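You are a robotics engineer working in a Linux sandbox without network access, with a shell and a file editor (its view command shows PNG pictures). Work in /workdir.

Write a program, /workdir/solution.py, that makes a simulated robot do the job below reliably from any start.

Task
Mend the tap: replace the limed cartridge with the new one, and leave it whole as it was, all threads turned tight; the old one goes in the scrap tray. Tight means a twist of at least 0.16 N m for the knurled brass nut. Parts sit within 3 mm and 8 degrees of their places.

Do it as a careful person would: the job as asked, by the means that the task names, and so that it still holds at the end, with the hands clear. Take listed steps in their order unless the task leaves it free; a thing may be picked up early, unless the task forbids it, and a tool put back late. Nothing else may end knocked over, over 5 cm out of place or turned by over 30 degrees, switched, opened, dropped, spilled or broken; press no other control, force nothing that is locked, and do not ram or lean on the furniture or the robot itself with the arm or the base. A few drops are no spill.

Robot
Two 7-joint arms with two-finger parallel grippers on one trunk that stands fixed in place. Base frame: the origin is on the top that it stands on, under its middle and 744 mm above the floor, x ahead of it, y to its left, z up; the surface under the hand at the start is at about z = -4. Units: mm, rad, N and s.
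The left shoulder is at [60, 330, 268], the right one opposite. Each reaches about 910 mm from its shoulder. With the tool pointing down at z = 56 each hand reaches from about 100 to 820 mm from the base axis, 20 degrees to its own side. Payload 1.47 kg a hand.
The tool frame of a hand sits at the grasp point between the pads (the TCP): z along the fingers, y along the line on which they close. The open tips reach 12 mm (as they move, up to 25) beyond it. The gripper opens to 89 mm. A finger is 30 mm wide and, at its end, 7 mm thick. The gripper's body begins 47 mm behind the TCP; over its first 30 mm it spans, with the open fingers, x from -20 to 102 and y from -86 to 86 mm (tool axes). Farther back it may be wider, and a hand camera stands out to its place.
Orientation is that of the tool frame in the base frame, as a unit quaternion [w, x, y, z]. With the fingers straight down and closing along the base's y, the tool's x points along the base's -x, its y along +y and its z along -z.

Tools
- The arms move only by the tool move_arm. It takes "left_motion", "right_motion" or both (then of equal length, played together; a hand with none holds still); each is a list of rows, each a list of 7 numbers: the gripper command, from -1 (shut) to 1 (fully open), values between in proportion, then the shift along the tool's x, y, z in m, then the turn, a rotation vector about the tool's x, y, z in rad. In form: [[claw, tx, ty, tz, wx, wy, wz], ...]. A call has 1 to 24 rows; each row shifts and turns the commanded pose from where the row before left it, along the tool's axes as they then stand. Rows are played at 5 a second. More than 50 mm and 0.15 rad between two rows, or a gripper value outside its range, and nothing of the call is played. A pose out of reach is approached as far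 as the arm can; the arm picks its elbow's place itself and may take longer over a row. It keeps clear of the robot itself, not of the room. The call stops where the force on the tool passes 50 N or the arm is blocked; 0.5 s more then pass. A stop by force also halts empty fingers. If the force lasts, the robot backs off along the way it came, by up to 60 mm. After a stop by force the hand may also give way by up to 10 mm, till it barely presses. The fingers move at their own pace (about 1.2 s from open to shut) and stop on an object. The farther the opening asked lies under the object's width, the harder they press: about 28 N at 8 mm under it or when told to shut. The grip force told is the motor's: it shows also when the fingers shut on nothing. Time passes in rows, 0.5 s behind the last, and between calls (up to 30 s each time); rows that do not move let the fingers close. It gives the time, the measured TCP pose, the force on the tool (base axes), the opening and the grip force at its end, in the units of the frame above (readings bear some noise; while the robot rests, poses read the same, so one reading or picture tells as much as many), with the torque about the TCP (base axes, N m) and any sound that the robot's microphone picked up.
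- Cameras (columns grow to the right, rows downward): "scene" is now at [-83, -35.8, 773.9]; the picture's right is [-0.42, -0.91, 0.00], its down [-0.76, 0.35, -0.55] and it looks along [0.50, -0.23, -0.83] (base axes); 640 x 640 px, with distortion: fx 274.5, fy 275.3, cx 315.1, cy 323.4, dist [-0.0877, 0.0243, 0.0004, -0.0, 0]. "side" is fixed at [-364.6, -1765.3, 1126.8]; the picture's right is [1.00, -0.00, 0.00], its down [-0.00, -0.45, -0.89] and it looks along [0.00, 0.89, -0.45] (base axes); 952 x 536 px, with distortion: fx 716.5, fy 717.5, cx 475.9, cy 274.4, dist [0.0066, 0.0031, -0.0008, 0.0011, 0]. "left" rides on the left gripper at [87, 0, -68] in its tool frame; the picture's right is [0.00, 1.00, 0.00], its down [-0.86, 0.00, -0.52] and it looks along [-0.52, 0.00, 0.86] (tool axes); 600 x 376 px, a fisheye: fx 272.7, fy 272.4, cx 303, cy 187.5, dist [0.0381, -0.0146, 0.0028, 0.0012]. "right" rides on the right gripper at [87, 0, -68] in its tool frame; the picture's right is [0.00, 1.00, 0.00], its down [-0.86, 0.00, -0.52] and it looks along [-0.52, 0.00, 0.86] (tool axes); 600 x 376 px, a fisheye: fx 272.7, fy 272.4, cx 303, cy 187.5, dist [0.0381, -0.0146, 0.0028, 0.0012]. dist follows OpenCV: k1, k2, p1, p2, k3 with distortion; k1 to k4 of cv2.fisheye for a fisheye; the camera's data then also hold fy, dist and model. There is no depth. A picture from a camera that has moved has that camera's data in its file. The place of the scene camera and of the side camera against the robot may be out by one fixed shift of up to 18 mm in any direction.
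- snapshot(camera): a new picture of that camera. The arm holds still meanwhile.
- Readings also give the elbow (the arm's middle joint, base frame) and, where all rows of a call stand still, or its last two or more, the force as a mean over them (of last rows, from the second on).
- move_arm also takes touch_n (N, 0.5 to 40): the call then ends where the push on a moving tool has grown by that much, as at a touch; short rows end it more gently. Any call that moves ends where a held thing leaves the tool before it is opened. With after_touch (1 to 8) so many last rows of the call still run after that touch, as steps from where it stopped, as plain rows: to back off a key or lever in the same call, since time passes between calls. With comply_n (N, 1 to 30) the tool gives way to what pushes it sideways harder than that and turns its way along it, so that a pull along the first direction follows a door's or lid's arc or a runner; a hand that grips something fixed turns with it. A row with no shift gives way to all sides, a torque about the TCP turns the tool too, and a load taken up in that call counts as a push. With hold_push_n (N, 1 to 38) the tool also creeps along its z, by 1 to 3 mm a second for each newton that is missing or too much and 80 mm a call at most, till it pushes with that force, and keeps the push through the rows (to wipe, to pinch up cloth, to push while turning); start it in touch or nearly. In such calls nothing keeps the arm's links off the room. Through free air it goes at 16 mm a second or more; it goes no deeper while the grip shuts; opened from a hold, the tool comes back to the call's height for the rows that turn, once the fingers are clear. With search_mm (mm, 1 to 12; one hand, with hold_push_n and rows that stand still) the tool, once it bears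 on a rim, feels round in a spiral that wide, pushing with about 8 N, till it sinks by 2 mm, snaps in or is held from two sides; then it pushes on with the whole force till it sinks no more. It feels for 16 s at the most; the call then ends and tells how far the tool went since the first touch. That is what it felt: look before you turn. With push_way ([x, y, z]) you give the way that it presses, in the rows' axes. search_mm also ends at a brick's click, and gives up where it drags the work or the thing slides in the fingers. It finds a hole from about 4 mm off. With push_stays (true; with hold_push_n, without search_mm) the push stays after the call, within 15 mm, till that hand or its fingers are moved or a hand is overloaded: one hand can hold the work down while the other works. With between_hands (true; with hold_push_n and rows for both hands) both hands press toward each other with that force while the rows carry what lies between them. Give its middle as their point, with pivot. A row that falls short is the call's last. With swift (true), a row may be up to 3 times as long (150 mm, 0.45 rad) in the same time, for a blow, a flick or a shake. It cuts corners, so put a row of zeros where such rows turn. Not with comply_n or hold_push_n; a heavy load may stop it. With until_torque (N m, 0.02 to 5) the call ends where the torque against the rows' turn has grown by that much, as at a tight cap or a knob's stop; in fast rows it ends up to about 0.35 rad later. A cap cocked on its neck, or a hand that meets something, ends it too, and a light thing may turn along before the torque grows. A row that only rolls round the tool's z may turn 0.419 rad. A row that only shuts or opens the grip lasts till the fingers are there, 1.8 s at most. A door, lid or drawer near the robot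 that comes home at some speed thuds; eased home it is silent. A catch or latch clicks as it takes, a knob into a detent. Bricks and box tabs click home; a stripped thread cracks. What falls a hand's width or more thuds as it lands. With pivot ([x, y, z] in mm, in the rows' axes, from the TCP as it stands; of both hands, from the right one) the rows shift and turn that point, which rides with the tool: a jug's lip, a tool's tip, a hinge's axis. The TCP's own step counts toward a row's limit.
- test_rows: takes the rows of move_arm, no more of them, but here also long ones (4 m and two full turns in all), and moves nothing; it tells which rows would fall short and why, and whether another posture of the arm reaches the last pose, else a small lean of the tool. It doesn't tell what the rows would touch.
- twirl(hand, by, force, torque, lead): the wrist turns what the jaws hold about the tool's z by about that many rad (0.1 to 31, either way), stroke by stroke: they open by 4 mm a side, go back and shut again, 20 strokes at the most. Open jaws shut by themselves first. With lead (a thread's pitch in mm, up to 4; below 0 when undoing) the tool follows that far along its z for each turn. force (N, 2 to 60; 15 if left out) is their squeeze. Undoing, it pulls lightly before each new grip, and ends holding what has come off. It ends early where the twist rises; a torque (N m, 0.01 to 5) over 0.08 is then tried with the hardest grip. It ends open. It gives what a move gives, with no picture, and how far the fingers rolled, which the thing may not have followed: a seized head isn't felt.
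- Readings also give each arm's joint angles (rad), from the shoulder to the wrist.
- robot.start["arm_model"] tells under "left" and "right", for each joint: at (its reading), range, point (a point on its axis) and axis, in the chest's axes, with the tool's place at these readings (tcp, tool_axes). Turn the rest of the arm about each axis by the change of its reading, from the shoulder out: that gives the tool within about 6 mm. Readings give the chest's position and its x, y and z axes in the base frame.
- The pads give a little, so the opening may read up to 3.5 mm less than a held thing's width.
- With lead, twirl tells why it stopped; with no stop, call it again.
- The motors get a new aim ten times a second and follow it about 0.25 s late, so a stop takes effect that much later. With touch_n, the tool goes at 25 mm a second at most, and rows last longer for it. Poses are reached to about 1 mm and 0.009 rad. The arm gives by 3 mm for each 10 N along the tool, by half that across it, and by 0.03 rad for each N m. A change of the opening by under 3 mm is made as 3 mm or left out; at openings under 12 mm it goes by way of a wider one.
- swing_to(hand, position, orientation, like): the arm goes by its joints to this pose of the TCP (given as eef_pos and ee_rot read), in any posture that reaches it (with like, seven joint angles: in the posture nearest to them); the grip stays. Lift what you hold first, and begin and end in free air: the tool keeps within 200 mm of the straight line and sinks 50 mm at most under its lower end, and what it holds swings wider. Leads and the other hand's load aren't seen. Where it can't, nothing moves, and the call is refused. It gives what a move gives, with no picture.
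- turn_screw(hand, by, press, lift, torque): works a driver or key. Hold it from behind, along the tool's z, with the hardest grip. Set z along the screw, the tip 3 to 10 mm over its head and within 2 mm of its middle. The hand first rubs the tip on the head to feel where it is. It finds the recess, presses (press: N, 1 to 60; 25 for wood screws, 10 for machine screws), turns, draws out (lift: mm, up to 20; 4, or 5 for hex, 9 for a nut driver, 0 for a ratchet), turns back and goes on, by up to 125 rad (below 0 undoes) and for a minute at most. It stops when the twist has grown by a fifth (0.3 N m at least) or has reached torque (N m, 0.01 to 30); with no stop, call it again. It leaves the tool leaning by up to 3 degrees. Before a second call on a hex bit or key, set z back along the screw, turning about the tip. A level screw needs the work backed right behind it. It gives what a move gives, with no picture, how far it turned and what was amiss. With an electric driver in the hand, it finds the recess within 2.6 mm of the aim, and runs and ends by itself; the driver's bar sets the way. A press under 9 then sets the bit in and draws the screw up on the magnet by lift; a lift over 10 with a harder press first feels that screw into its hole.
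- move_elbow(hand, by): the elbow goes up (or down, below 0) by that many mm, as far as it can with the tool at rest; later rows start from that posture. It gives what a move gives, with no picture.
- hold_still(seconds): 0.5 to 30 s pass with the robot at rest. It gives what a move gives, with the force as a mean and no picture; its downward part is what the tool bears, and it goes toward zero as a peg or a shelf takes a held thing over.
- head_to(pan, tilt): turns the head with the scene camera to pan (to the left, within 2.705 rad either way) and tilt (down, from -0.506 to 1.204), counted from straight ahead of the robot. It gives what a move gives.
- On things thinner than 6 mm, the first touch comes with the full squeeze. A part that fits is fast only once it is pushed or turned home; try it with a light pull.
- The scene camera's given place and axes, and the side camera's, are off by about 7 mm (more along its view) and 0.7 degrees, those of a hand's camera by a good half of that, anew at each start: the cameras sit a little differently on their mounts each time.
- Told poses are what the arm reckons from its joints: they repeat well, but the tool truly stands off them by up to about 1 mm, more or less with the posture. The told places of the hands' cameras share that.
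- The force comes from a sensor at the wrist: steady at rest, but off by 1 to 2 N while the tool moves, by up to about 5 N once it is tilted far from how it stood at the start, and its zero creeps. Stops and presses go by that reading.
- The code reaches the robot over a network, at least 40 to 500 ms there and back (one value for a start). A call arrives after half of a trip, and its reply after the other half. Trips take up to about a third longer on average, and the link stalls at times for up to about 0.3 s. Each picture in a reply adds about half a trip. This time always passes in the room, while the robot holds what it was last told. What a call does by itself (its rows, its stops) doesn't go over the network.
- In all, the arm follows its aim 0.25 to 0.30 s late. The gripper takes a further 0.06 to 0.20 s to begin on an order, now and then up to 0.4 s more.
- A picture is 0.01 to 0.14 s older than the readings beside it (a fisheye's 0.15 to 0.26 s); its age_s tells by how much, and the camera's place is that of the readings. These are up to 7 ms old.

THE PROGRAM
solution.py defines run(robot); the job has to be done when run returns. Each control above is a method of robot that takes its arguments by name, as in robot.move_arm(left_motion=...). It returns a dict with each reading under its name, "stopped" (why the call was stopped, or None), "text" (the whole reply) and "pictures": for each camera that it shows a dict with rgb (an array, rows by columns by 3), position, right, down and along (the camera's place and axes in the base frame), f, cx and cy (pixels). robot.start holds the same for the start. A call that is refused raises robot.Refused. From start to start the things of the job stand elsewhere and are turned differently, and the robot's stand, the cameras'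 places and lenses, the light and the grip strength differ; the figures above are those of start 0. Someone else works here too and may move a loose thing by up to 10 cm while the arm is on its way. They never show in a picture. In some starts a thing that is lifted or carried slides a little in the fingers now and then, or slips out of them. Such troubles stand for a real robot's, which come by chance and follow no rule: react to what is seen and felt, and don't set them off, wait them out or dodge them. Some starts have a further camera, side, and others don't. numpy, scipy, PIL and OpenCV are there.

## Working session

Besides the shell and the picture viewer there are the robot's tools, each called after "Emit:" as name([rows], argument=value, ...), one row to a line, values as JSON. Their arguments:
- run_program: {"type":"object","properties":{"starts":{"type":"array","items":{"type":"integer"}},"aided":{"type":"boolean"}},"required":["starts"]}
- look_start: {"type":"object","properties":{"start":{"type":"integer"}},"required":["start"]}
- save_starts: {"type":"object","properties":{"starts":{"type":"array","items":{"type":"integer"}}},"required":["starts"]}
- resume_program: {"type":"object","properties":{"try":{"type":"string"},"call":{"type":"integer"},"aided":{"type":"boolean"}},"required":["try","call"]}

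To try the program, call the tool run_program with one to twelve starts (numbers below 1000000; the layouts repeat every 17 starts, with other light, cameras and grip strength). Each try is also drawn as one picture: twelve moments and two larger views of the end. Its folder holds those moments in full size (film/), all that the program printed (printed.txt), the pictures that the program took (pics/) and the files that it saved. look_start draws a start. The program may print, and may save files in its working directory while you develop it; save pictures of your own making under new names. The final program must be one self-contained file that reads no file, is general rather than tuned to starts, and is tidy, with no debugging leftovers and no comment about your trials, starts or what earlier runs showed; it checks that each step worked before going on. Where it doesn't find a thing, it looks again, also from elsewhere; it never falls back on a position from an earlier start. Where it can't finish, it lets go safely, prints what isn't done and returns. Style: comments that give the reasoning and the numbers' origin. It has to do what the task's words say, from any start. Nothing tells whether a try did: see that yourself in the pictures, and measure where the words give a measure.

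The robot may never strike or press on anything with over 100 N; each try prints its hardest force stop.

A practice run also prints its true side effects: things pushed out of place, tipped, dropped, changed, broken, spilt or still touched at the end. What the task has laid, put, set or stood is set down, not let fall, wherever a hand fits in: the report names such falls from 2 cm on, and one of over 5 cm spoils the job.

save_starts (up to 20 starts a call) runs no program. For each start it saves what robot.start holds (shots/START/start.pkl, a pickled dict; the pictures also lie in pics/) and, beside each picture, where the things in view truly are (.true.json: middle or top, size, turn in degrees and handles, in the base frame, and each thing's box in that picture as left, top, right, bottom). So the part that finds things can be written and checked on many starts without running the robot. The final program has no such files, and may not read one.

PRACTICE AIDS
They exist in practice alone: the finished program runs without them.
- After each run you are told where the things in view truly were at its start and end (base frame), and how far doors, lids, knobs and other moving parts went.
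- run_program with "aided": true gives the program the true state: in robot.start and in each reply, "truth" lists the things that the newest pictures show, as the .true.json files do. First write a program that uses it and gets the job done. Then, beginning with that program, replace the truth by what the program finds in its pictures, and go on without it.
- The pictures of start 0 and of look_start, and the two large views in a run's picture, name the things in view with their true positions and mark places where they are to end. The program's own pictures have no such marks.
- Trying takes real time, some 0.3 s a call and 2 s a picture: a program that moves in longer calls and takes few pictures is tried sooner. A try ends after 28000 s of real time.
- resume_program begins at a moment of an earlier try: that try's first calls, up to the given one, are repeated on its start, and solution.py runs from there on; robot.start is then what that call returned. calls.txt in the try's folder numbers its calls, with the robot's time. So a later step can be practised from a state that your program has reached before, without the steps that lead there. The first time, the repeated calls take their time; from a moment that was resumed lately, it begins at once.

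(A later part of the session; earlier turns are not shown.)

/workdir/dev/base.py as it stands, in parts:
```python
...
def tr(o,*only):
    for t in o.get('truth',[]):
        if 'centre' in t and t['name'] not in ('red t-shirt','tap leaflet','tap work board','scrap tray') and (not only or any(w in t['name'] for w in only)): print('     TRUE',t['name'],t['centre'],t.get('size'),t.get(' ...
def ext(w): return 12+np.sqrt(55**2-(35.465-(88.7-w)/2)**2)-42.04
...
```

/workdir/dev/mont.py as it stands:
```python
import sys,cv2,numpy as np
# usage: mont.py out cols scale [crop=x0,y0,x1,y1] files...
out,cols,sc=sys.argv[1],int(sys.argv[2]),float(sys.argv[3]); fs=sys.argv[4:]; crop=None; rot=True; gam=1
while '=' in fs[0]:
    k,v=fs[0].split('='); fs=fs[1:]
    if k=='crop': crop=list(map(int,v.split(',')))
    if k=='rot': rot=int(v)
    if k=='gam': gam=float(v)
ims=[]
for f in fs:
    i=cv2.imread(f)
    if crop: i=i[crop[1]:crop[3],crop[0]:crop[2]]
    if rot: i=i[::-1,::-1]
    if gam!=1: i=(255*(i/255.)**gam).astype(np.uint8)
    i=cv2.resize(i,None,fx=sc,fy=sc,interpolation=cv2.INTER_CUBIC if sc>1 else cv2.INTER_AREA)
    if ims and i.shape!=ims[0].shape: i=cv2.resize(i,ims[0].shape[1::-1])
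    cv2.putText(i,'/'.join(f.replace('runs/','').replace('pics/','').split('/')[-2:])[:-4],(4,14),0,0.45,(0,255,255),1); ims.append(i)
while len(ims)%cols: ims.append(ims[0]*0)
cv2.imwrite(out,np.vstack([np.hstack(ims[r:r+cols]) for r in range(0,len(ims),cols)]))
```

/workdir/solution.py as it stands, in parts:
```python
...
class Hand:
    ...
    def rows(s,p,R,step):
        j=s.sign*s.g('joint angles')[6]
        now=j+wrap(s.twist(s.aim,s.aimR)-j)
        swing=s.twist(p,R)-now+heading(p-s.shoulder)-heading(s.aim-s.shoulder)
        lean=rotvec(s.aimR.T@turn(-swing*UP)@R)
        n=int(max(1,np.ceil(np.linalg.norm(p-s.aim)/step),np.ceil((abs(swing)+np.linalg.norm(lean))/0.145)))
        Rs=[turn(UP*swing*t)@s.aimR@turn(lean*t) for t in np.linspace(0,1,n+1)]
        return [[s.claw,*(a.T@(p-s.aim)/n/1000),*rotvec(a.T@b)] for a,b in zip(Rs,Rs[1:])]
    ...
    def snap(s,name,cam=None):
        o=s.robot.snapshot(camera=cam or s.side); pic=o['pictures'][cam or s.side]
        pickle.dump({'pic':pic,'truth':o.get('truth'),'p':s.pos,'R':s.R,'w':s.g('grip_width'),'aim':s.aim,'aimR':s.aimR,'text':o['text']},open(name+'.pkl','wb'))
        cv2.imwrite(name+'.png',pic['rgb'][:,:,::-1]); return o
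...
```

```bash
cd /workdir && cut -c1-200 runs/005_start0/printed.txt | sed -n 1,60p; cut -c1-200 runs/007_start0/printed.txt | head -41
```

```text
 t 42.5 p [265.5, -101.7, 199.0] yaw 13.9 F [-0.1, -0.1, -0.1] M [0.01, -0.01, 0.0] w 55.6 gf 26.7 j [0.719, 0.063, 0.415, 2.058, -0.033, 1.026, -1.747] STOP None []
     TRUE knurled brass nut [265.0, -102.0, 99.0] [47.0, 47.0, 36.0] -76.0 0 [81.0, 117.0]
 t 45.7 p [304.1, 91.9, 52.2] yaw 13.8 F [-0.1, 0.0, -0.3] M [0.0, -0.02, -0.01] w 55.6 gf 26.6 j [0.571, -0.061, 0.208, 2.704, 0.019, 0.504, -2.14] STOP None []
     TRUE chrome tap cover [303.0, 92.0, 38.0] [56.0, 56.0, 44.0] -76.0 0 [16.0, 60.0]
touch t 47.6 p [304.5, 93.0, 44.5] yaw 13.9 F [-0.3, -0.2, 0.7] M [0.01, -0.01, 0.01] w 55.6 gf 27.2 j [0.567, -0.038, 0.204, 2.716, 0.024, 0.461, -2.149] STOP stopped in row 6 (left hand): the force 
 t 48.8 p [304.5, 93.0, 44.4] yaw 13.9 F [-0.1, -0.1, 0.2] M [0.01, -0.01, 0.01] w 71.6 gf 0.0 j [0.567, -0.038, 0.204, 2.716, 0.024, 0.461, -2.149] STOP None []
     TRUE chrome tap cover [304.0, 93.0, 30.0] [56.0, 56.0, 44.0] -76.0 0 [8.0, 52.0]
grip t 58.6 p [265.3, -102.0, 111.8] yaw 14.0 F [-2.3, 1.9, 1.3] M [-0.03, -0.04, 0.02] w 46.8 gf 27.1 j [0.724, 0.202, 0.412, 2.171, -0.115, 0.789, -1.686] STOP None []
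twirl t 78.0 p [266.0, -101.8, 112.8] yaw -166.4 F [-0.1, -0.1, 0.0] M [0.02, -0.01, 0.0] w 70.0 gf 0.0 j [0.983, 0.185, 0.145, 2.173, -0.037, 0.785, 1.388] STOP None ['fingers rolled: -3.142', 'strok
time: 78.0
left_eef_pos: [266.0, -101.8, 112.8]
left_ee_rot: [0.001, 0.993, 0.118, 0.0]
left_wrist_force: [-0.1, -0.1, 0.0]
left_mean force: [-0.12, -0.08, 0.06]
left_moment: [0.02, -0.01, 0.0]
left_grip_width: 70.0
left_grip_force: 0.0
left_joint angles: [0.983, 0.185, 0.145, 2.173, -0.037, 0.785, 1.388]
left_elbow: [111.9, 237.9, 547.0]
right_eef_pos: [299.0, -233.6, 196.0]
right_ee_rot: [-0.212, 0.737, -0.581, -0.272]
right_wrist_force: [0.0, 0.8, 0.9]
right_mean force: [0.04, 0.81, 0.94]
right_moment: [-0.15, -0.04, 0.02]
right_grip_width: 88.7
right_grip_force: 0.1
right_joint angles: [-0.311, -0.565, 0.122, 2.724, 0.696, 1.401, 0.843]
right_elbow: [-46.1, -288.8, 543.0]
chest position: [-0.0, 0.0, 268.1]
chest axes: [[1.0, 0.0, 0.0], [0.0, 1.0, 0.0], [0.0, 0.0, 1.0]]
head pan, tilt: [-0.436, 0.988]
fingers rolled: -3.142
strokes: 3
     TRUE knurled brass nut [265.0, -102.0, 100.0] [47.0, 47.0, 36.0] 105.0 0 [82.0, 118.0]
     TRUE limed cartridge [266.0, -102.0, 107.0] [30.0, 30.0, 78.0] -76.0 1 [68.0, 147.0]
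     TRUE basin tap body [241.0, -108.0, 50.0] [100.0, 150.0, 84.0] -76.0 0 [8.0, 92.0]
twirl t 97.8 p [265.9, -101.9, 113.6] yaw -106.5 F [-0.1, -0.2, 0.2] M [0.03, -0.02, 0.0] w 70.0 gf 0.1 j [1.026, 0.183, 0.103, 2.169, -0.026, 0.791, 2.428] STOP None ['fingers rolled: -3.142', 'strok
time: 97.8
left_eef_pos: [265.9, -101.9, 113.6]
left_ee_rot: [-0.001, 0.801, 0.598, 0.0]
left_wrist_force: [-0.1, -0.2, 0.2]
left_mean force: [-0.13, -0.08, 0.14]
left_moment: [0.03, -0.02, 0.0]
left_grip_width: 70.0
left_grip_force: 0.1
left_joint angles: [1.026, 0.183, 0.103, 2.169, -0.026, 0.791, 2.428]
left_elbow: [110.1, 236.9, 546.9]
right_eef_pos: [299.0, -233.6, 196.0]
right_ee_rot: [-0.212, 0.737, -0.581, -0.272]
right_wrist_force: [-0.1, 0.9, 1.0]
right_mean force: [-0.03, 0.9, 0.96]
right_moment: [-0.18, -0.06, 0.02]
right_grip_width: 88.7
right_grip_force: 0.1
right_joint angles: [-0.311, -0.565, 0.122, 2.724, 0.696, 1.401, 0.843]
right_elbow: [-46.1, -288.8, 543.0]
chest position: [-0.0, 0.0, 268.1]
chest axes: [[1.0, 0.0, 0.0], [0.0, 1.0, 0.0], [0.0, 0.0, 1.0]]
head pan, tilt: [-0.436, 0.988]
fingers rolled: -3.142
 t 57.0 p [265.6, -102.9, 112.1] yaw -26.9 F [-0.1, 0.2, 0.2] M [-0.03, -0.02, 0.0] w 60.5 gf 0.0 j [0.641, 0.211, 0.501, 2.169, -0.143, 0.791, -2.379] STOP None []
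grip t 59.0 p [265.9, -102.0, 111.4] yaw -26.7 F [0.0, 0.1, 0.3] M [0.01, -0.03, -0.01] w 46.1 gf 27.4 j [0.641, 0.213, 0.499, 2.169, -0.143, 0.791, -2.377] STOP None []
  roll t 60.2 p [265.8, -101.7, 111.8] yaw 42.1 F [-0.4, 0.3, 0.3] M [-0.01, -0.03, -0.01] w 46.1 gf 26.8 j [0.752, 0.199, 0.382, 2.171, -0.103, 0.789, -1.206] STOP None []
  roll t 61.5 p [265.8, -101.6, 112.2] yaw 111.0 F [-2.0, 1.8, 1.2] M [-0.01, -0.04, -0.04] w 46.1 gf 27.2 j [0.857, 0.19, 0.276, 2.171, -0.072, 0.787, -0.026] STOP None []
  roll t 62.8 p [265.7, -101.9, 112.6] yaw 179.7 F [-2.4, 1.8, 1.3] M [-0.03, -0.05, -0.04] w 46.1 gf 27.1 j [0.956, 0.185, 0.175, 2.173, -0.042, 0.785, 1.15] STOP None []
  roll t 64.0 p [265.6, -102.1, 113.2] yaw -111.6 F [-1.0, -0.4, -0.1] M [0.03, -0.01, -0.01] w 46.1 gf 27.7 j [1.054, 0.182, 0.075, 2.173, -0.019, 0.784, 2.335] STOP None []
     TRUE knurled brass nut [265.0, -102.0, 101.0] [47.0, 47.0, 36.0] -161.0 0 [83.0, 119.0]
pull t 65.0 p [265.6, -102.1, 113.2] yaw -111.8 F [0.2, -2.1, -5.0] M [-0.02, -0.06, 0.03] w 46.1 gf 27.1 j [1.052, 0.182, 0.077, 2.173, -0.021, 0.784, 2.334] STOP None []
grip t 71.8 p [266.1, -102.1, 113.0] yaw -27.1 F [-0.1, 0.1, 0.5] M [0.0, -0.01, 0.0] w 45.5 gf 26.7 j [0.599, 0.213, 0.541, 2.169, -0.154, 0.794, -2.375] STOP None []
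  roll t 73.0 p [266.0, -101.7, 113.4] yaw 42.1 F [-0.6, 0.2, 0.5] M [0.01, -0.01, -0.02] w 45.5 gf 27.1 j [0.716, 0.199, 0.419, 2.171, -0.115, 0.791, -1.199] STOP None []
  roll t 74.3 p [265.7, -101.6, 113.6] yaw 110.7 F [-1.9, 1.7, 1.3] M [0.0, -0.04, -0.04] w 45.5 gf 27.1 j [0.887, 0.187, 0.246, 2.171, -0.065, 0.791, -0.035] STOP None []
  roll t 75.5 p [265.5, -101.9, 114.0] yaw 179.7 F [-2.3, 1.2, 0.9] M [0.02, -0.04, -0.02] w 45.5 gf 26.5 j [0.983, 0.183, 0.148, 2.168, -0.038, 0.792, 1.148] STOP None []
  roll t 76.7 p [265.8, -102.2, 114.5] yaw -111.9 F [-0.7, 0.1, 0.2] M [0.02, -0.02, 0.02] w 45.5 gf 26.9 j [1.073, 0.182, 0.054, 2.168, -0.01, 0.792, 2.323] STOP None []
     TRUE knurled brass nut [265.0, -102.0, 102.0] [47.0, 47.0, 36.0] 114.0 0 [84.0, 120.0]
pull t 77.7 p [265.8, -102.2, 114.5] yaw -111.9 F [0.5, -1.8, -4.7] M [-0.03, -0.03, 0.01] w 45.5 gf 26.9 j [1.072, 0.182, 0.054, 2.168, -0.01, 0.792, 2.323] STOP None []
grip t 84.9 p [266.2, -102.1, 113.8] yaw -26.9 F [-0.3, 0.0, 0.5] M [0.0, -0.06, 0.01] w 46.4 gf 26.8 j [0.634, 0.211, 0.504, 2.162, -0.14, 0.803, -2.384] STOP None []
  roll t 86.3 p [266.1, -101.7, 114.2] yaw 41.9 F [-0.7, 0.0, 0.3] M [0.05, -0.03, -0.03] w 46.4 gf 27.3 j [0.745, 0.195, 0.389, 2.168, -0.103, 0.796, -1.208] STOP None []
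  roll t 87.5 p [265.7, -101.6, 114.6] yaw 110.9 F [-2.1, 1.8, 1.3] M [-0.01, -0.01, -0.04] w 46.4 gf 27.1 j [0.846, 0.187, 0.284, 2.169, -0.072, 0.794, -0.028] STOP None []
  roll t 88.8 p [265.5, -101.9, 115.0] yaw 179.4 F [-2.1, 1.7, 1.0] M [-0.01, -0.02, -0.04] w 46.4 gf 27.0 j [0.944, 0.182, 0.185, 2.169, -0.045, 0.792, 1.148] STOP None []
  roll t 90.0 p [265.7, -102.2, 115.5] yaw -111.9 F [-0.6, 0.1, 0.0] M [0.02, -0.04, 0.02] w 46.4 gf 27.3 j [1.04, 0.18, 0.089, 2.169, -0.021, 0.791, 2.332] STOP None []
     TRUE knurled brass nut [266.0, -102.0, 104.0] [47.0, 47.0, 36.0] 29.0 0 [86.0, 122.0]
pull t 90.9 p [265.7, -102.2, 115.5] yaw -112.0 F [0.6, -1.9, -4.9] M [-0.01, -0.05, 0.04] w 46.4 gf 27.1 j [1.04, 0.18, 0.089, 2.169, -0.023, 0.791, 2.33] STOP None []
grip t 98.2 p [266.3, -102.2, 115.4] yaw -26.8 F [-0.2, -0.1, 0.4] M [0.03, -0.02, 0.0] w 46.8 gf 26.5 j [0.614, 0.209, 0.527, 2.164, -0.15, 0.803, -2.375] STOP None []
  roll t 99.4 p [266.3, -101.7, 115.8] yaw 42.1 F [0.0, 0.5, 0.5] M [-0.01, -0.04, -0.03] w 46.8 gf 27.1 j [0.724, 0.195, 0.41, 2.164, -0.108, 0.803, -1.204] STOP None []
  roll t 100.7 p [265.6, -101.2, 116.2] yaw 110.6 F [-2.0, 2.0, 1.3] M [-0.02, -0.03, -0.03] w 46.8 gf 27.2 j [0.827, 0.185, 0.305, 2.168, -0.073, 0.799, -0.031] STOP None []
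  roll t 101.9 p [265.4, -101.6, 116.6] yaw 179.7 F [-3.0, 1.7, 0.8] M [-0.05, -0.04, -0.04] w 46.8 gf 27.1 j [0.995, 0.178, 0.134, 2.168, -0.026, 0.798, 1.136] STOP None []
  roll t 103.1 p [265.8, -102.2, 116.9] yaw -111.8 F [-0.8, -0.7, -0.5] M [-0.02, 0.0, 0.0] w 46.8 gf 26.6 j [1.086, 0.176, 0.04, 2.168, -0.009, 0.796, 2.325] STOP None []
     TRUE knurled brass nut [266.0, -102.0, 105.0] [47.0, 47.0, 36.0] -56.0 0 [87.0, 123.0]
pull t 104.0 p [266.1, -102.2, 118.6] yaw -111.8 F [-0.8, -0.5, -0.8] M [-0.02, -0.02, 0.01] w 46.8 gf 26.6 j [1.084, 0.175, 0.042, 2.164, -0.009, 0.803, 2.323] STOP None []
grip t 111.1 p [265.9, -102.2, 116.5] yaw -26.8 F [-0.2, -0.1, 0.2] M [0.02, -0.03, 0.01] w 46.8 gf 27.5 j [0.653, 0.202, 0.489, 2.164, -0.136, 0.805, -2.382] STOP None []
  roll t 112.3 p [265.7, -102.3, 116.5] yaw 41.9 F [-0.1, 0.0, 0.2] M [0.01, 0.0, 0.0] w 46.8 gf 27.2 j [0.757, 0.194, 0.379, 2.161, -0.099, 0.806, -1.21] STOP None []
  roll t 113.5 p [265.7, -102.1, 117.1] yaw 110.6 F [0.1, -0.3, 0.1] M [0.03, 0.02, 0.0] w 46.8 gf 27.5 j [0.855, 0.185, 0.278, 2.164, -0.065, 0.803, -0.04] STOP None []
  roll t 114.8 p [266.2, -102.1, 117.4] yaw 179.5 F [-0.2, 0.0, -0.2] M [0.01, -0.01, 0.0] w 46.8 gf 27.6 j [0.949, 0.18, 0.18, 2.164, -0.04, 0.801, 1.147] STOP None []
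  roll t 116.1 p [266.1, -102.1, 117.5] yaw -111.4 F [-0.1, -0.1, 0.1] M [0.01, -0.01, 0.0] w 46.8 gf 28.1 j [1.04, 0.176, 0.086, 2.168, -0.019, 0.798, 2.334] STOP None []
     TRUE knurled brass nut [266.0, -102.0, 106.0] [47.0, 47.0, 36.0] -141.0 0 [88.0, 124.0]
pull t 117.1 p [266.1, -101.8, 120.1] yaw -111.8 F [-0.1, -0.1, -0.9] M [0.01, -0.02, 0.01] w 46.8 gf 27.4 j [1.04, 0.171, 0.087, 2.166, -0.017, 0.805, 2.33] STOP None []
     TRUE knurled brass nut [266.0, -102.0, 109.0] [47.0, 47.0, 36.0] -141.0 0 [91.0, 127.0]
pull t 118.0 p [266.2, -101.8, 121.9] yaw -111.8 F [-0.1, -0.1, -0.9] M [0.01, -0.02, 0.0] w 46.8 gf 27.7 j [1.04, 0.168, 0.087, 2.162, -0.017, 0.81, 2.328] STOP None []
pull t 118.8 p [266.2, -102.0, 123.8] yaw -111.8 F [-0.2, -0.1, -0.9] M [0.02, -0.02, 0.0] w 46.8 gf 27.7 j [1.038, 0.164, 0.087, 2.161, -0.017, 0.815, 2.328] STOP None []
pull t 119.7 p [266.1, -102.0, 125.5] yaw -111.8 F [-0.2, -0.1, -0.7] M [0.01, -0.03, 0.0] w 46.8 gf 27.0 j [1.038, 0.162, 0.087, 2.159, -0.017, 0.82, 2.328] STOP None []
     TRUE knurled brass nut [266.0, -102.0, 114.0] [47.0, 47.0, 36.0] -141.0 0 [96.0, 132.0]
```

```bash
cd /workdir && ls runs/00[3-9]_start0/*.png runs/010_start0/*.png | tr '\n' ' '; python3 dev/mont.py /tmp/a.png 3 1 runs/008_start0/s{0,1,2,3,5,7,8,9}.png runs/008_start0/r0.png
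```

```text
runs/003_start0/board.png runs/003_start0/film.png runs/003_start0/s0.png runs/003_start0/s1.png runs/003_start0/s2.png runs/003_start0/s3.png runs/003_start0/s4.png runs/004_start0/film.png runs/004_start0/r0.png runs/004_start0/r1.png runs/004_start0/r2.png runs/004_start0/s0.png runs/004_start0/s1.png runs/004_start0/s2.png runs/004_start0/s3.png runs/004_start0/s4.png runs/005_start0/film.png runs/005_start0/r0.png runs/005_start0/r1.png runs/005_start0/r2.png runs/005_start0/s0.png runs/005_start0/s1.png runs/005_start0/s2.png runs/005_start0/s3.png runs/005_start0/s4.png runs/005_start0/s5.png runs/005_start0/s6.png runs/006_start0/film.png runs/006_start0/r0.png runs/006_start0/s0.png runs/006_start0/s1.png runs/006_start0/s2.png runs/006_start0/s3.png runs/006_start0/s4.png runs/006_start0/t.png runs/007_start0/film.png runs/007_start0/t.png runs/008_start0/film.png runs/008_start0/r0.png runs/008_start0/r1.png runs/008_start0/s0.png runs/008_start0/s1.png runs/008_start0/s2.png runs/008_start0/s3.png runs/008_start0/s4.png runs/008_start0/s5.png runs/008_start0/s6.png runs/008_start0/s7.png runs/008_start0/s8.png runs/008_start0/s9.png runs/009_start0/film.png runs/009_start0/t.png runs/010_start0/film.png runs/010_start0/new.png runs/010_start0/ring.png runs/010_start0/s0.png runs/010_start0/s1.png runs/010_start0/s2.png runs/010_start0/s3.png 
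```

View /tmp/a.png

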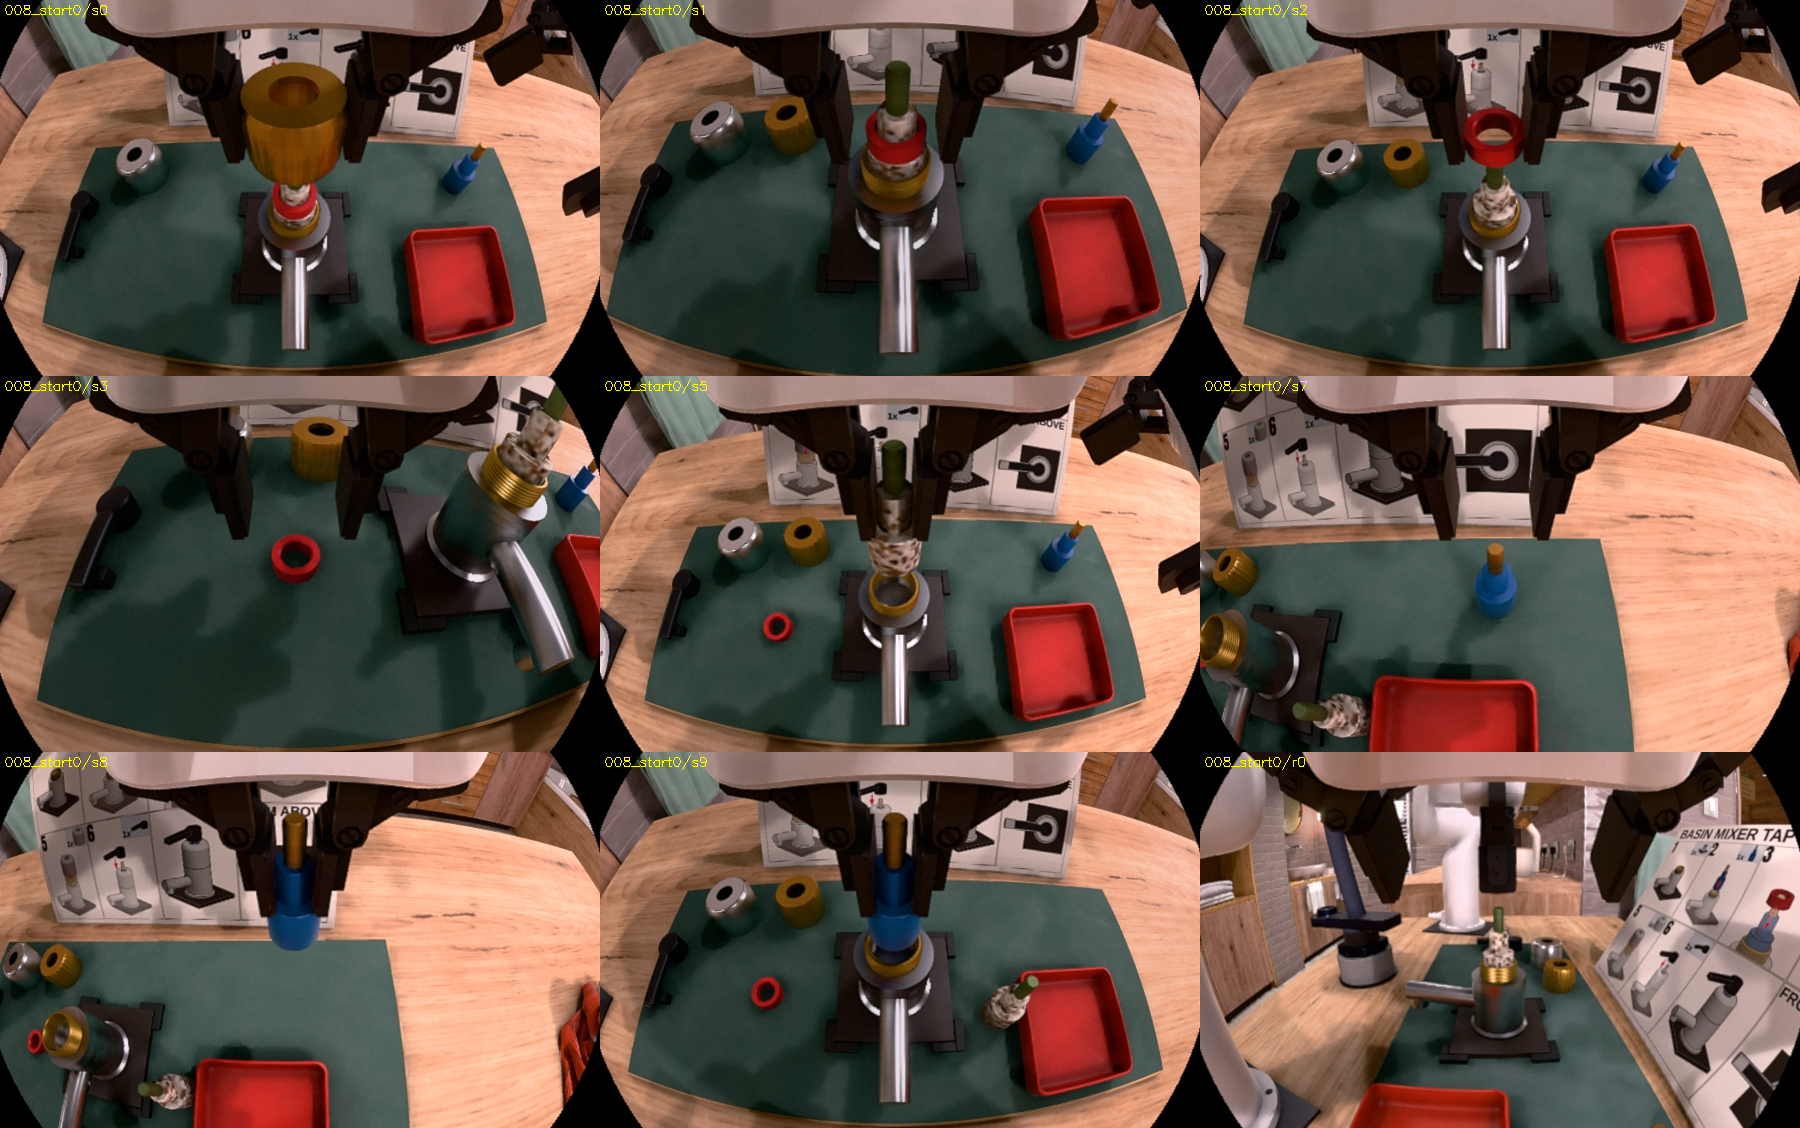

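```bash
mkdir -p /workdir/dev && cd /workdir && cat > dev/a1.py <<'E'
import numpy as np, cv2, pickle
from scipy.spatial.transform import Rotation
UP=np.array([0,0,1.])
def turn(v): return Rotation.from_rotvec(v).as_matrix()
def rotvec(R): return Rotation.from_matrix(R).as_rotvec()
def wrap(a): return (a+np.pi)%(2*np.pi)-np.pi
def heading(v): return np.arctan2(v[1],v[0])
def level(a): return np.array([np.cos(a),np.sin(a),0.])
def flat(v): return np.asarray(v)*[1,1,0]
norm=np.linalg.norm
def down(yaw,pitch=0.): return turn(UP*yaw)@turn([0,-pitch,0])@np.diag([-1.,1,-1])
def yaw_of(R): return wrap(heading(R[:,1])-np.pi/2)
def ext(w): return 12+np.sqrt(55**2-(35.465-(88.7-w)/2)**2)-42.04
class Hand:
    def __init__(s,robot,side):
        s.robot=robot; s.side=side; s.last=robot.start; s.claw=1.0
        s.sign=1 if side=='left' else -1; s.shoulder=np.array([60,330.*s.sign,268]); s.zero=np.zeros(3); s.n=0
    def g(s,k): return s.last[s.side+'_'+k]
    pos=property(lambda s:np.array(s.g('eef_pos'),float))
    R=property(lambda s:Rotation.from_quat(np.roll(s.g('ee_rot'),-1)).as_matrix())
    F=property(lambda s:np.array(s.g('wrist_force'),float)-s.zero)
    w=property(lambda s:s.g('grip_width'))
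    def say(s,t='',part=None):
        x=''
        for n in ([part] if isinstance(part,str) else part or []):
            q=T(s.last,n)
            if q: x+=f" | {n} {q['centre']} y{q['yaw']} t{q['tilt']} inhand {(s.R.T@(q['centre']-s.pos)).round(1)}"
        print(t,'t',s.last['time'],'p',s.g('eef_pos'),'yaw',round(np.degrees(yaw_of(s.R))),'lean',(s.R[:2,2]*1000).round(0),'F',s.g('wrist_force'),'M',s.g('moment'),'w',s.w,x,[l[:110] for l in s.last['text'].split('\n') if not l.startswith(('left','right','chest','head','time'))])
    def play(s,rows,**k):
        for i in range(0,len(rows),24):
            s.last=s.robot.move_arm(**{s.side+'_motion':[[float(v) for v in r] for r in rows[i:i+24]]},**k)
            if 'leant' in s.last['text'] or 'thud' in s.last['text']: s.say('EVENT')
            if s.last['stopped']:
                if 'as was asked' not in s.last['stopped']: print('STOP',s.last['time'],s.last['stopped'])
                return False
        return True
    def twist(s,p,yaw): return wrap(yaw-heading(p-s.shoulder)-np.pi)
    def go(s,p,R=None,step=40,**k):
        p=np.array(p,float); R=s.R if R is None else R; p0,R0=s.pos,s.R
        j=s.sign*s.g('joint angles')[6]
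        now=j+wrap(s.twist(p0,yaw_of(R0))-j)
        swing=s.twist(p,yaw_of(R))-now+heading(p-s.shoulder)-heading(p0-s.shoulder)
        if abs(wrap(swing))<0.1 and norm(flat(p-p0))<20: swing=wrap(swing)
        lean=rotvec(R0.T@turn(-swing*UP)@R)
        n=int(max(1,np.ceil(norm(p-p0)/step),np.ceil((abs(swing)+norm(lean))/0.145)))
        Rs=[turn(UP*swing*t)@R0@turn(lean*t) for t in np.linspace(0,1,n+1)]
        return s.play([[s.claw,*(a.T@(p-p0)/n/1000),*rotvec(a.T@b)] for a,b in zip(Rs,Rs[1:])],**k)
    def shift(s,d,step=40,**k): return s.go(s.pos+d,step=step,**k)
    def settle(s,p,R):
        for _ in range(3):
            if norm(s.pos-p)<0.35 and norm(rotvec(s.R.T@R))<0.004: break
            s.go(p,R)
    def grip(s,w):
        s.claw=float(np.clip(w/88.7*2-1,-1,1)); return s.play([[s.claw,0,0,0,0,0,0]])
    def roll(s,ang,dz=0,step=0.4,**k):
        n=int(np.ceil(abs(ang)/step)); return s.play([[s.claw,0,0,-dz/n/1000,0,0,-ang/n]]*n,**k)
    def tare(s): s.zero=s.zero+s.F
    def relax(s,lim=1.0):
        for _ in range(3):
            if norm(s.F)<lim: break
            s.shift(s.F*[.15,.15,.3])
    def snap(s,name,cam=None,**k):
        o=s.robot.snapshot(camera=cam or s.side); pic=o['pictures'][cam or s.side]; s.n+=1; name=f'{s.n:02d}_{name}'
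        pickle.dump({'pic':pic,'truth':o.get('truth'),'p':s.pos,'R':s.R,'w':s.w,'side':s.side,**k},open(name+'.pkl','wb'))
        return o
NAMES={'lever':'lever','cover':'cover','nut':'brass nut','ring':'pressure ring','old':'limed cartridge','new':'new cartridge','tray':'scrap tray','body':'tap body'}
def T(o,name):
    for t in o['truth']:
        if NAMES[name] in t['name'] and 'centre' in t and 'goal' not in t['name']: return t
class Part:
    def __init__(s,name,radius,height,width,tips,seat,meet):
        s.name,s.radius,s.height,s.width,s.tips,s.seat,s.meet=name,radius,height,width,tips,seat,meet
        s.hold=tips+ext(width); s.open=min(width+18,88); s.at=None; s.way=None
class Job:
    def __init__(s,robot):
        s.robot=robot
        c=T(robot.start,'cover'); s.axis=np.array(c['centre'])-UP*92; s.a=np.radians(c['yaw']+90); s.f=level(s.a); s.u=level(s.a+np.pi/2)
        hands=[Hand(robot,'left'),Hand(robot,'right')]
        t=T(robot.start,'tray'); s.tray=None if t is None else flat(t['centre'])+UP*s.axis[2]
        s.P={p.name:p for p in [Part('lever',16,25,32,2,119.5,138.4),Part('cover',28,44,56,14,70,138.4),Part('nut',23.5,36,47,7,73,138.4),Part('ring',14.5,11,29,1.5,94,138.4),Part('old',15,78.4,18,36,60,84),Part('new',15,78.4,18,36,60,84)]}
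        def cost(h):
            d=norm(flat(s.axis-h.shoulder)); e=norm(flat(s.axis-170*s.u-h.shoulder)); g=norm(flat(s.axis+170*s.u-h.shoulder))
            return max(d,e,g)
        hands.sort(key=cost); s.h,s.o=hands; print('main',s.h.side,[cost(h) for h in hands])
    def obstacles(s,skip=None):
        A=s.axis; O=[(60,330,80,900),(60,-330,80,900),(0,0,70,900)]
        if skip!='tap':
            O+=[(*A[:2],31,140)]+[(*(A-s.f*d)[:2],12,62) for d in (45,60,75,90)]+[(*(A+s.f*i+s.u*j)[:2],20,12) for i in (-42,0,42) for j in (-42,0,42)]
        if s.tray is not None and skip!='tray': O.append((*s.tray[:2],75,25))
        for p in s.P.values():
            if p.at is not None and p.name!=skip:
                O.append((*p.at[:2],p.radius,p.height))
                if p.name=='lever': O+=[(*(p.at+level(p.way)*d)[:2],14,25) for d in (30,50,65)]
        O.append((*(A+s.u*260-s.f*25)[:2],15,14))
        return np.array(O)
    def room(s,pts,O):
        z=pts[:,2]-s.axis[2]
        gap=np.maximum(norm(pts[:,None,:2]-O[:,:2],axis=2)-O[:,2],z[:,None]-O[:,3]).min()
        return min(gap,(0.9*(150+0.45*z-(pts-s.axis)@s.f)).min())
    def outline(s,w):
        e=ext(w); h=w/2
        return np.array([(x,k*y,z) for k in (-1,1) for x,y,z in [(15,h+7,e),(-15,h+7,e),(15,h+14,e-35),(-15,h+14,e-35),(15,h+35,-25),(-15,h+35,-25),(20,h+42,-47),(-20,h+42,-47),(45,25,-47),(75,25,-47),(102,25,-47),(102,0,-47),(-60,30,-75),(-40,30,-75),(40,40,-250),(-40,40,-250)]],float)
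    def yaws(s,p,w,skip):
        O=s.obstacles(skip); base=heading(p-s.h.shoulder)+np.pi; out=s.outline(w)
        Y=base+np.linspace(-2.2,2.2,29)
        return Y,np.array([s.room(p+out@down(y).T,O) for y in Y])
    def spot(s,part,yaw):
        best=None; O=s.obstacles(part.name); h=s.h
        for u in range(-260,261,20):
            for f in range(-85,106,19):
                p=s.axis+s.u*u+s.f*f; d=norm(flat(p-h.shoulder))
                if not 280<d<670: continue
                free=s.room(p[None],O)-part.radius
                if free<25: continue
                Y,C=s.yaws(p+UP*part.hold,part.open,part.name)
                if part.name=='lever':
                    for i,y in enumerate(Y):
                        tip=p+level(part.way+y-yaw)*70; q=tip-s.axis
                        C[i]=min(C[i],s.room(tip[None],O)-25,290-abs(q@s.u),125-abs(q@s.f-10))
                sc=np.minimum(C,35)-3*abs(wrap(Y-yaw)); i=sc.argmax()
                v=sc[i]+0.5*min(free,55)+15*(C>15).mean()+(0.03 if part.name in('lever','cover') else -0.05)*norm(p-s.axis)-0.5*max(0,270-norm(flat(p-s.o.shoulder)))
                if best is None or v>best[0]: best=(v,p,Y[i],u,f,C[i],free)
        print('spot',part.name,best); return best[1],best[2]
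    def travel(s,p,R,hang=25):
        h=s.h; z=s.axis[2]+150+hang
        if h.pos[2]<z-3: h.go(flat(h.pos)+UP*z,step=25)
        h.go(flat(p)+UP*max(z,p[2]),R)
        if p[2]<z: h.go(p,R)
        h.settle(p,R)
        if norm(h.pos-p)>2: h.say('SHORT '+str(p)); raise RuntimeError('short')
    def put_down(s,part,p,R):
        h=s.h; s.travel(p+UP*(part.hold+12),R,part.hold); h.say('over spot',part.name)
        if h.w<8: raise RuntimeError('lost '+part.name)
        h.snap('carry_'+part.name)
        h.shift(-UP*20,step=2,touch_n=2.5); h.say('touch',part.name); tp=h.pos; h.grip(part.open); h.shift(UP*(part.height-part.tips+25),step=20)
        h.snap('parked_'+part.name,at=tp); h.say('parked',part.name); part.at=p
    def seize(s,part,yaw):
        h=s.h; h.grip(part.open); R=down(yaw)
        s.travel(s.axis+UP*180,R); h.snap('tap_'+part.name); h.go(s.axis+UP*(part.seat+part.hold),R,step=20); h.settle(s.axis+UP*(part.seat+part.hold),R); h.tare(); h.grip(0); h.say('grip',part.name); h.relax(); h.say('relaxed',part.name)
    def pull(s,part):
        h=s.h; z=h.pos[2]; pk=0; h.snap('seated_'+part.name); p0=h.pos
        for i in range(12):
            h.shift(UP*2,step=2); pk=max(pk,-h.F[2])
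            if h.pos[2]>z+5: break
        h.say(f'PULL {part.name} {pk:.1f}',[part.name,'body'])
        h.go(flat(p0)+UP*(s.axis[2]+max(part.meet+10,90)+part.hold),step=10); h.say('out',[part.name,'body']); h.snap('held_'+part.name)
    def run(s):
        h,o,P=s.h,s.o,s.P
        p=np.array([330,o.sign*400,400.]); o.go(p,down(heading(p-o.shoulder)+np.pi+np.clip(o.sign*o.g('joint angles')[6],-2.4,2.4))); h.last=o.last
        base=heading(s.axis-h.shoulder)+np.pi
        yaw=min((s.a,s.a+np.pi),key=lambda y:abs(wrap(y-base)))
        h.go(s.axis+UP*330,down(base+np.clip(h.sign*h.g('joint angles')[6],-2.2,2.2))); q=h.snap('top'); t=T(q,'tray') or T(robot.start,'tray')
        h.go(s.axis+UP*280,down(yaw)); q=h.snap('top'); t=T(q,'tray') or t
        s.tray=flat(t['centre'])+UP*s.axis[2]; P['new'].at=flat((T(q,'new') or T(s.robot.start,'new'))['centre'])+UP*s.axis[2]
        L=P['lever']; L.way=s.a+np.pi; s.seize(L,yaw); s.pull(L); p,y=s.spot(L,yaw); s.put_down(L,p,down(y)); L.way+=y-yaw; lyaw=y
        C=P['cover']; s.seize(C,base+1.0); h.grip(C.open); h.roll(-np.pi/2); h.grip(0); h.say('grip2'); h.relax(); h.say('relaxed2'); s.axis[:2]=h.pos[:2]
        s.pull(C); p,y=s.spot(C,base-0.6); s.put_down(C,p,down(y))
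        N=P['nut']; s.seize(N,base-2.2); z0=h.pos[2]
        for k in range(4): h.roll(0.02); h.say('loosen','nut')
        h.roll(-0.0001)
        for k in range(9):
            h.roll(4.4-(0.08 if k==0 else 0),dz=1.4); h.say('stroke','nut'); z=h.pos[2]; h.shift(UP*2.5); h.say('trial')
            if h.F[2]>-2.5 and h.pos[2]>z+1: break
            h.shift(-UP*2.5); h.grip(58); h.roll(-4.4); h.grip(0); h.say('regrip'); h.relax()
        s.pull(N); p,y=s.spot(N,base+2.2); s.put_down(N,p,down(y))
        G=P['ring']; s.seize(G,base+np.clip(wrap(y-base),-1.5,1.5)); s.pull(G); p,y=s.spot(G,yaw_of(h.R)); s.put_down(G,p,down(y))
        # tray
        Old=P['old']; s.seize(Old,base); s.pull(Old)
        def tray_pose():
            r=flat(s.tray-h.shoulder); d=norm(r); r/=d; m=np.clip(np.clip(d,300,650)-d,-20,20); d+=m
            lean=np.arcsin((d-np.clip(d,270,680))/330); R=turn(np.cross(-UP,r)*lean)@down(heading(r)+np.pi)
            return s.tray+r*m+UP*(4+15*abs(np.sin(lean)))-R[:,2]*Old.hold-UP*Old.hold,R
        p,R=tray_pose(); s.travel(p+UP*170,R,Old.hold); q=h.snap('tray'); t=T(q,'tray')
        if t:
            print('TRAY moved',norm(flat(t['centre']-s.tray)).round(0)); s.tray=flat(t['centre'])+UP*s.axis[2]
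        p,R=tray_pose(); s.put_down(Old,p,R)
        for n in ('new','ring','nut','cover','lever'):
            part=P[n]
            for k in range(3):
                Y,Cl=s.yaws(part.at+UP*part.hold,part.open,n)
                if n=='lever': y=y2=lyaw
                else:
                    sc=np.minimum(np.minimum(Cl[:-10],Cl[10:]),30)-0.1*abs(np.arange(19)-9); i=sc.argmax(); y,y2=Y[i],Y[i+10]; print('yaw clear',sc[i])
                h.grip(88); s.travel(part.at+UP*(part.height+60),down(y)); t=T(h.snap('find_'+n),n)
                at=flat(t['centre'])+UP*s.axis[2]
                if n=='lever': part.way=np.radians(t['yaw']-90); at-=level(part.way)*(29.5+(3 if t['tilt']>8 else 0))
                mv=norm(at-part.at); part.at=at; print('FOUND',n,'moved',mv.round(0),'tilt',t['tilt'])
                if mv<8: break
            h.grip(part.open); p=part.at+UP*part.hold; R=down(y); pitch=0
            if n=='lever':
                y=min((part.way,part.way+np.pi),key=lambda a:abs(wrap(a-y))); tl=np.radians(t['tilt']); Q=turn(np.cross(UP,level(part.way))*tl)
                R=Q@down(y); p=part.at+UP*16*np.sin(tl)+Q@UP*(part.hold+1)
            h.go(p-R[:,2]*(part.height-part.tips+8),R,step=25); h.go(p,R,step=15); h.settle(p,R); h.snap('around_'+n); h.grip(0); h.say('grip',n)
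            if n!='lever':
                h.grip(part.width+10); h.roll(y2-y); h.settle(p,down(y2)); h.snap('around2_'+n); h.grip(0); h.say('grip2',n)
            h.snap('gripped_'+n)
            part.at=None; y=yaw if n=='lever' else base+2.2 if n=='nut' else base+np.clip(wrap(y2-base),-1.5,1.5); R=down(y)
            s.travel(s.axis+UP*(part.meet+12+part.hold),R,part.hold); h.say('over tap',n); h.snap('over_'+n)
            if h.w<8: raise RuntimeError('lost '+n)
            first={'new':84,'ring':114,'nut':106,'cover':109,'lever':138.4}[n]
            p=s.axis+UP*(first+4+part.hold); h.go(p,R,step=5,touch_n=2.5); h.settle(p,R); h.tare()
            h.shift(-UP*(first+4-part.seat+4),step=1,touch_n=2.5); h.say(f'TOUCH {n} at {h.pos[2]-s.axis[2]-part.hold:.1f}',n)
            if n in('new','cover','lever'):
                for k in range(16):
                    h.shift(-UP*2.5+flat(h.F)*0.05,step=1.5); h.say(f' press {h.pos[2]-s.axis[2]-part.hold:.1f}',n)
                    if h.F[2]>22: break
                h.relax(3)
            if n=='nut':
                for k in range(9):
                    ok=h.roll(-4.4,dz=-1.4,step=0.2,until_torque=0.12); h.say('screw',n)
                    if not ok: break
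                    h.grip(58); h.roll(4.4); h.grip(0); h.relax()
                    if k==0: h.shift(-UP*1)
                for k in range(20):
                    if h.g('moment')[2]>0.27: break
                    h.roll(-0.02); h.say('tighten',[n,'body'])
            h.snap('fitted_'+n); h.grip(part.open); h.go(s.axis+UP*180,step=20); h.snap('after_'+n); h.say('DONE',[n,'body'])
        h.go(s.axis+UP*300)
def run(robot):
    try: Job(robot).run()
    except RuntimeError as e: print('FAILED',e)
    print('\n'*30)
E
cp dev/a1.py solution.py
```

```text
(no output)
```

Emit:
run_program(starts=[0,3], aided=true)

```text
start 0: the program ran to its end; ended at 521 s after 446 calls; force stops 0; side effects: none; picture: runs/012_start0/film.png
truly, at the start (base frame, mm): new cartridge middle [382.0, -273.0, 47.0], turned 80.0 degrees; chrome tap cover middle [266.0, -102.0, 100.0], turned -76.0 degrees; black tap lever middle [237.0, -110.0, 140.0], turned -76.0 degrees; scrap tray top [258.0, -275.0, 12.0], turned -76.0 degrees; tap leaflet middle [528.0, -71.0, 129.0], turned -78.0 degrees; basin tap body middle [241.0, -108.0, 50.0], turned -76.0 degrees; tap work board middle [275.0, -100.0, 9.0], turned -76.0 degrees; red t-shirt middle [378.0, -714.0, 28.0], its own corners (two of the hem, then the upper outer ends) [[302.0, -738.0, -3.0], [370.0, -712.0, -3.0], [449.0, -797.0, -3.0], [305.0, -653.0, -3.0]], the middle of its top edge [464.0, -715.0, 1.0], 21% lying open; scrap tray middle [258.0, -275.0, 21.0], turned -76.0 degrees
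truly, at the end (base frame, mm): new cartridge middle [266.0, -102.0, 107.0], turned 84.0 degrees; chrome tap cover middle [266.0, -102.0, 100.0], turned -61.0 degrees; black tap lever middle [238.0, -112.0, 141.0], turned -70.0 degrees; limed cartridge middle [276.0, -268.0, 51.0], turned -111.0 degrees; scrap tray top [258.0, -274.0, 12.0], turned -76.0 degrees; basin tap body middle [242.0, -108.0, 50.0], turned -76.0 degrees; tap work board middle [275.0, -100.0, 9.0], turned -76.0 degrees; scrap tray middle [258.0, -274.0, 21.0], turned -76.0 degrees; tap leaflet middle [528.0, -71.0, 129.0], turned -78.0 degrees
-46 lean [-4. -5.] F [-5.4, -5.0, 20.5] M [-0.16, 0.12, 0.12] w 54.0  | cover [266.0, -102.0, 100.0] y-60.0 t0 inhand [-0.3 -0.4  9.7] []
 press 62.4 t 472.6 p [266.2, -101.8, 105.9] yaw -46 lean [-3. -1.] F [-3.6, -1.9, 18.0] M [-0.07, 0.09, 0.1] w 53.6  | cover [266.0, -102.0, 100.0] y-61.0 t0 inhand [-0.  -0.3  5.9] []
 press 62.4 t 473.6 p [266.2, -101.8, 105.9] yaw -46 lean [-2.  1.] F [-5.2, -3.5, 22.9] M [-0.11, 0.15, 0.1] w 53.6  | cover [266.0, -102.0, 100.0] y-61.0 t0 inhand [-0.  -0.3  5.9] []
DONE t 479.1 p [265.8, -100.5, 187.8] yaw -46 lean [-3. -3.] F [-0.3, 0.0, -0.3] M [0.01, -0.06, 0.02] w 74.0  | cover [266.0, -102.0, 100.0] y-61.0 t0 inhand [-1.2 -0.5 87.8] | body [242.0, -108.0, 50.0] y-76.0 t0 inhand [ 11.  -21.7 137.9] []
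FOUND lever moved 1.0 tilt 13
grip t 495.5 p [244.4, 79.3, 39.0] yaw -169 lean [224.  41.] F [0.0, 0.6, -0.1] M [-0.05, -0.01, 0.0] w 32.0  | lever [218.0, 74.0, 17.0] y-78.0 t13 inhand [-31.2   0.1  15.3] []
over tap t 501.6 p [265.6, -102.1, 185.2] yaw -166 lean [1. 8.] F [-0.2, 0.2, -0.6] M [0.0, -0.04, 0.01] w 32.0  | lever [237.0, -110.0, 170.0] y-75.0 t1 inhand [-29.7   0.7  15.1] []
TOUCH lever at 121.6 t 510.5 p [266.3, -101.8, 156.1] yaw -166 lean [-2. -0.] F [0.0, 0.2, 0.7] M [0.01, -0.03, 0.02] w 32.0  | lever [237.0, -110.0, 142.0] y-75.0 t0 inhand [-30.4   0.7  14.2] ['stopped in row 23 (right hand): the force on the tool changed by as much as was asked; the commanded pose now ']
 press 121.6 t 511.5 p [266.6, -101.4, 156.1] yaw -166 lean [0. 0.] F [-0.7, -0.5, 4.4] M [-0.04, -0.01, 0.01] w 32.0  | lever [238.0, -109.0, 141.0] y-75.0 t0 inhand [-29.6   0.3  15.1] []
 press 121.7 t 512.5 p [266.9, -101.5, 156.2] yaw -166 lean [-0.  2.] F [-2.4, -1.7, 11.1] M [-0.07, 0.04, 0.02] w 32.0  | lever [238.0, -109.0, 141.0] y-75.0 t0 inhand [-29.9   0.2  15.2] []
 press 121.6 t 513.6 p [267.0, -101.3, 156.1] yaw -166 lean [-2.  2.] F [-4.2, -3.9, 16.1] M [-0.12, 0.07, 0.02] w 32.0  | lever [238.0, -109.0, 141.0] y-75.0 t0 inhand [-30.    0.4  15.2] []
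 press 121.5 t 514.6 p [267.0, -101.3, 156.0] yaw -166 lean [-0.  4.] F [-5.6, -4.7, 22.5] M [-0.13, 0.12, 0.03] w 32.0  | lever [238.0, -109.0, 141.0] y-75.0 t0 inhand [-30.    0.4  15. ] []
DONE t 519.6 p [265.7, -101.4, 188.0] yaw -166 lean [1. 4.] F [-0.1, 0.1, -0.2] M [0.0, -0.03, 0.02] w 50.0  | lever [238.0, -112.0, 141.0] y-70.0 t3 inhand [-29.6   3.6  46.9] | body [242.0, -108.0, 50.0] y-76.0 t0 inhand [-24.9   1.1 137.9] []

start 3: the program ran to its end; ended at 238 s after 184 calls; force stops 4, the hardest at 74 N; side effects: tp body was pushed out of place; tp limed is still touched; picture: runs/012_start3/film.png
truly, at the start (base frame, mm): new cartridge middle [410.0, 58.0, 47.0], turned 126.0 degrees; chrome tap cover middle [403.0, 175.0, 100.0], turned -145.0 degrees; black tap lever middle [386.0, 199.0, 140.0], turned -145.0 degrees; scrap tray top [239.0, 122.0, 12.0], turned -145.0 degrees; basin tap body middle [389.0, 196.0, 50.0], turned -145.0 degrees; tap leaflet middle [603.0, -20.0, 128.0], turned -142.0 degrees; tap work board middle [409.0, 167.0, 9.0], turned -145.0 degrees; scrap tray middle [239.0, 122.0, 20.0], turned -145.0 degrees
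truly, at the end (base frame, mm): new cartridge middle [410.0, 58.0, 47.0], turned 126.0 degrees; red pressure ring middle [655.0, 271.0, 13.0], turned -148.0 degrees; knurled brass nut middle [453.0, 314.0, 26.0], turned -42.0 degrees; chrome tap cover middle [229.0, -29.0, 30.0], turned 162.0 degrees; black tap lever middle [548.0, 280.0, 17.0], turned -144.0 degrees; limed cartridge middle [264.0, 92.0, 132.0], turned -170.0 degrees; scrap tray top [240.0, 122.0, 12.0], turned -145.0 degrees; basin tap body middle [260.0, 117.0, 75.0], turned -170.0 degrees; scrap tray middle [240.0, 122.0, 20.0], turned -145.0 degrees; tap work board middle [409.0, 167.0, 9.0], turned -145.0 degrees; tap leaflet middle [603.0, -20.0, 128.0], turned -142.0 degrees
5] yaw -159 lean [ 1. -4.] F [-0.1, -0.4, -0.5] M [0.05, -0.03, 0.01] w 28.3  | ring [655.0, 271.0, 24.0] y-148.0 t0 inhand [ 0.5 -0.7 21.5] []
touch t 195.7 p [654.7, 270.0, 34.6] yaw -159 lean [ 1. -4.] F [-0.1, -0.2, 0.2] M [0.02, -0.01, 0.0] w 28.3  | ring [655.0, 271.0, 13.0] y-148.0 t0 inhand [ 0.7 -0.9 21.6] ['stopped in row 8 (left hand): the force on the tool changed by as much as was asked; the commanded pose now li']
parked t 198.2 p [654.7, 269.7, 69.1] yaw -159 lean [ 1. -4.] F [0.3, 0.0, -0.4] M [-0.01, 0.03, -0.01] w 47.7  | ring [655.0, 271.0, 13.0] y-148.0 t0 inhand [ 0.8 -1.3 56.1] []
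grip t 213.3 p [403.8, 174.8, 129.3] yaw 156 lean [1. 4.] F [0.5, 1.1, 0.0] M [0.1, -0.03, -0.01] w 18.1  | old [403.0, 175.0, 107.0] y-145.0 t0 inhand [-0.8  0.2 22.3] []
relaxed t 215.3 p [403.8, 174.8, 129.3] yaw 156 lean [1. 4.] F [-0.1, 0.5, 0.1] M [0.01, -0.04, 0.01] w 18.1  | old [403.0, 175.0, 107.0] y-145.0 t0 inhand [-0.8  0.2 22.3] []
PULL old 14.6 t 220.4 p [402.7, 175.1, 134.4] yaw 155 lean [1. 4.] F [-0.5, 0.1, -14.6] M [0.04, -0.02, 0.01] w 18.1  | old [402.0, 176.0, 112.0] y-145.0 t0 inhand [-1.  -0.4 22.4] | body [388.0, 196.0, 53.0] y-145.0 t2 inhand [-22.  -12.6  81.5] []
out t 221.8 p [403.8, 174.8, 167.2] yaw 155 lean [0. 2.] F [-0.1, 0.0, -14.1] M [-0.06, -0.07, 0.0] w 18.1  | old [403.0, 175.0, 145.0] y-145.0 t0 inhand [-0.8  0.2 22.2] | body [390.0, 194.0, 84.0] y-145.0 t3 inhand [-20.5 -11.6  83.2] []
TRAY moved 0.0
STOP 234.8 stopped in row 4 (left hand): the force on the tool passed its limit at 50 N (the readings are from after the stop); the commanded pose is now the measured one
STOP 235.9 stopped in row 2 (left hand): the force on the tool passed its limit at 61 N (the readings are from after the stop); the commanded pose is now the measured one
STOP 237.1 stopped in row 2 (left hand): the force on the tool passed its limit at 74 N (the readings are from after the stop); the commanded pose is now the measured one
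STOP 238.3 stopped in row 2 (left hand): the force on the tool passed its limit at 62 N (the readings are from after the stop); the commanded pose is now the measured one
SHORT [252.04581214 106.84062054  84.95987977] t 238.3 p [264.5, 90.7, 152.5] yaw 130 lean [ 16. -12.] F [0.0, 0.4, -11.2] M [-0.02, -0.01, 0.03] w 18.1  ['stops so far: 4, the hardest at 74 N', 'stopped in row 2 (left hand): the force on the tool passed its limit at 62 N (the readings are from after the ']
FAILED short
```

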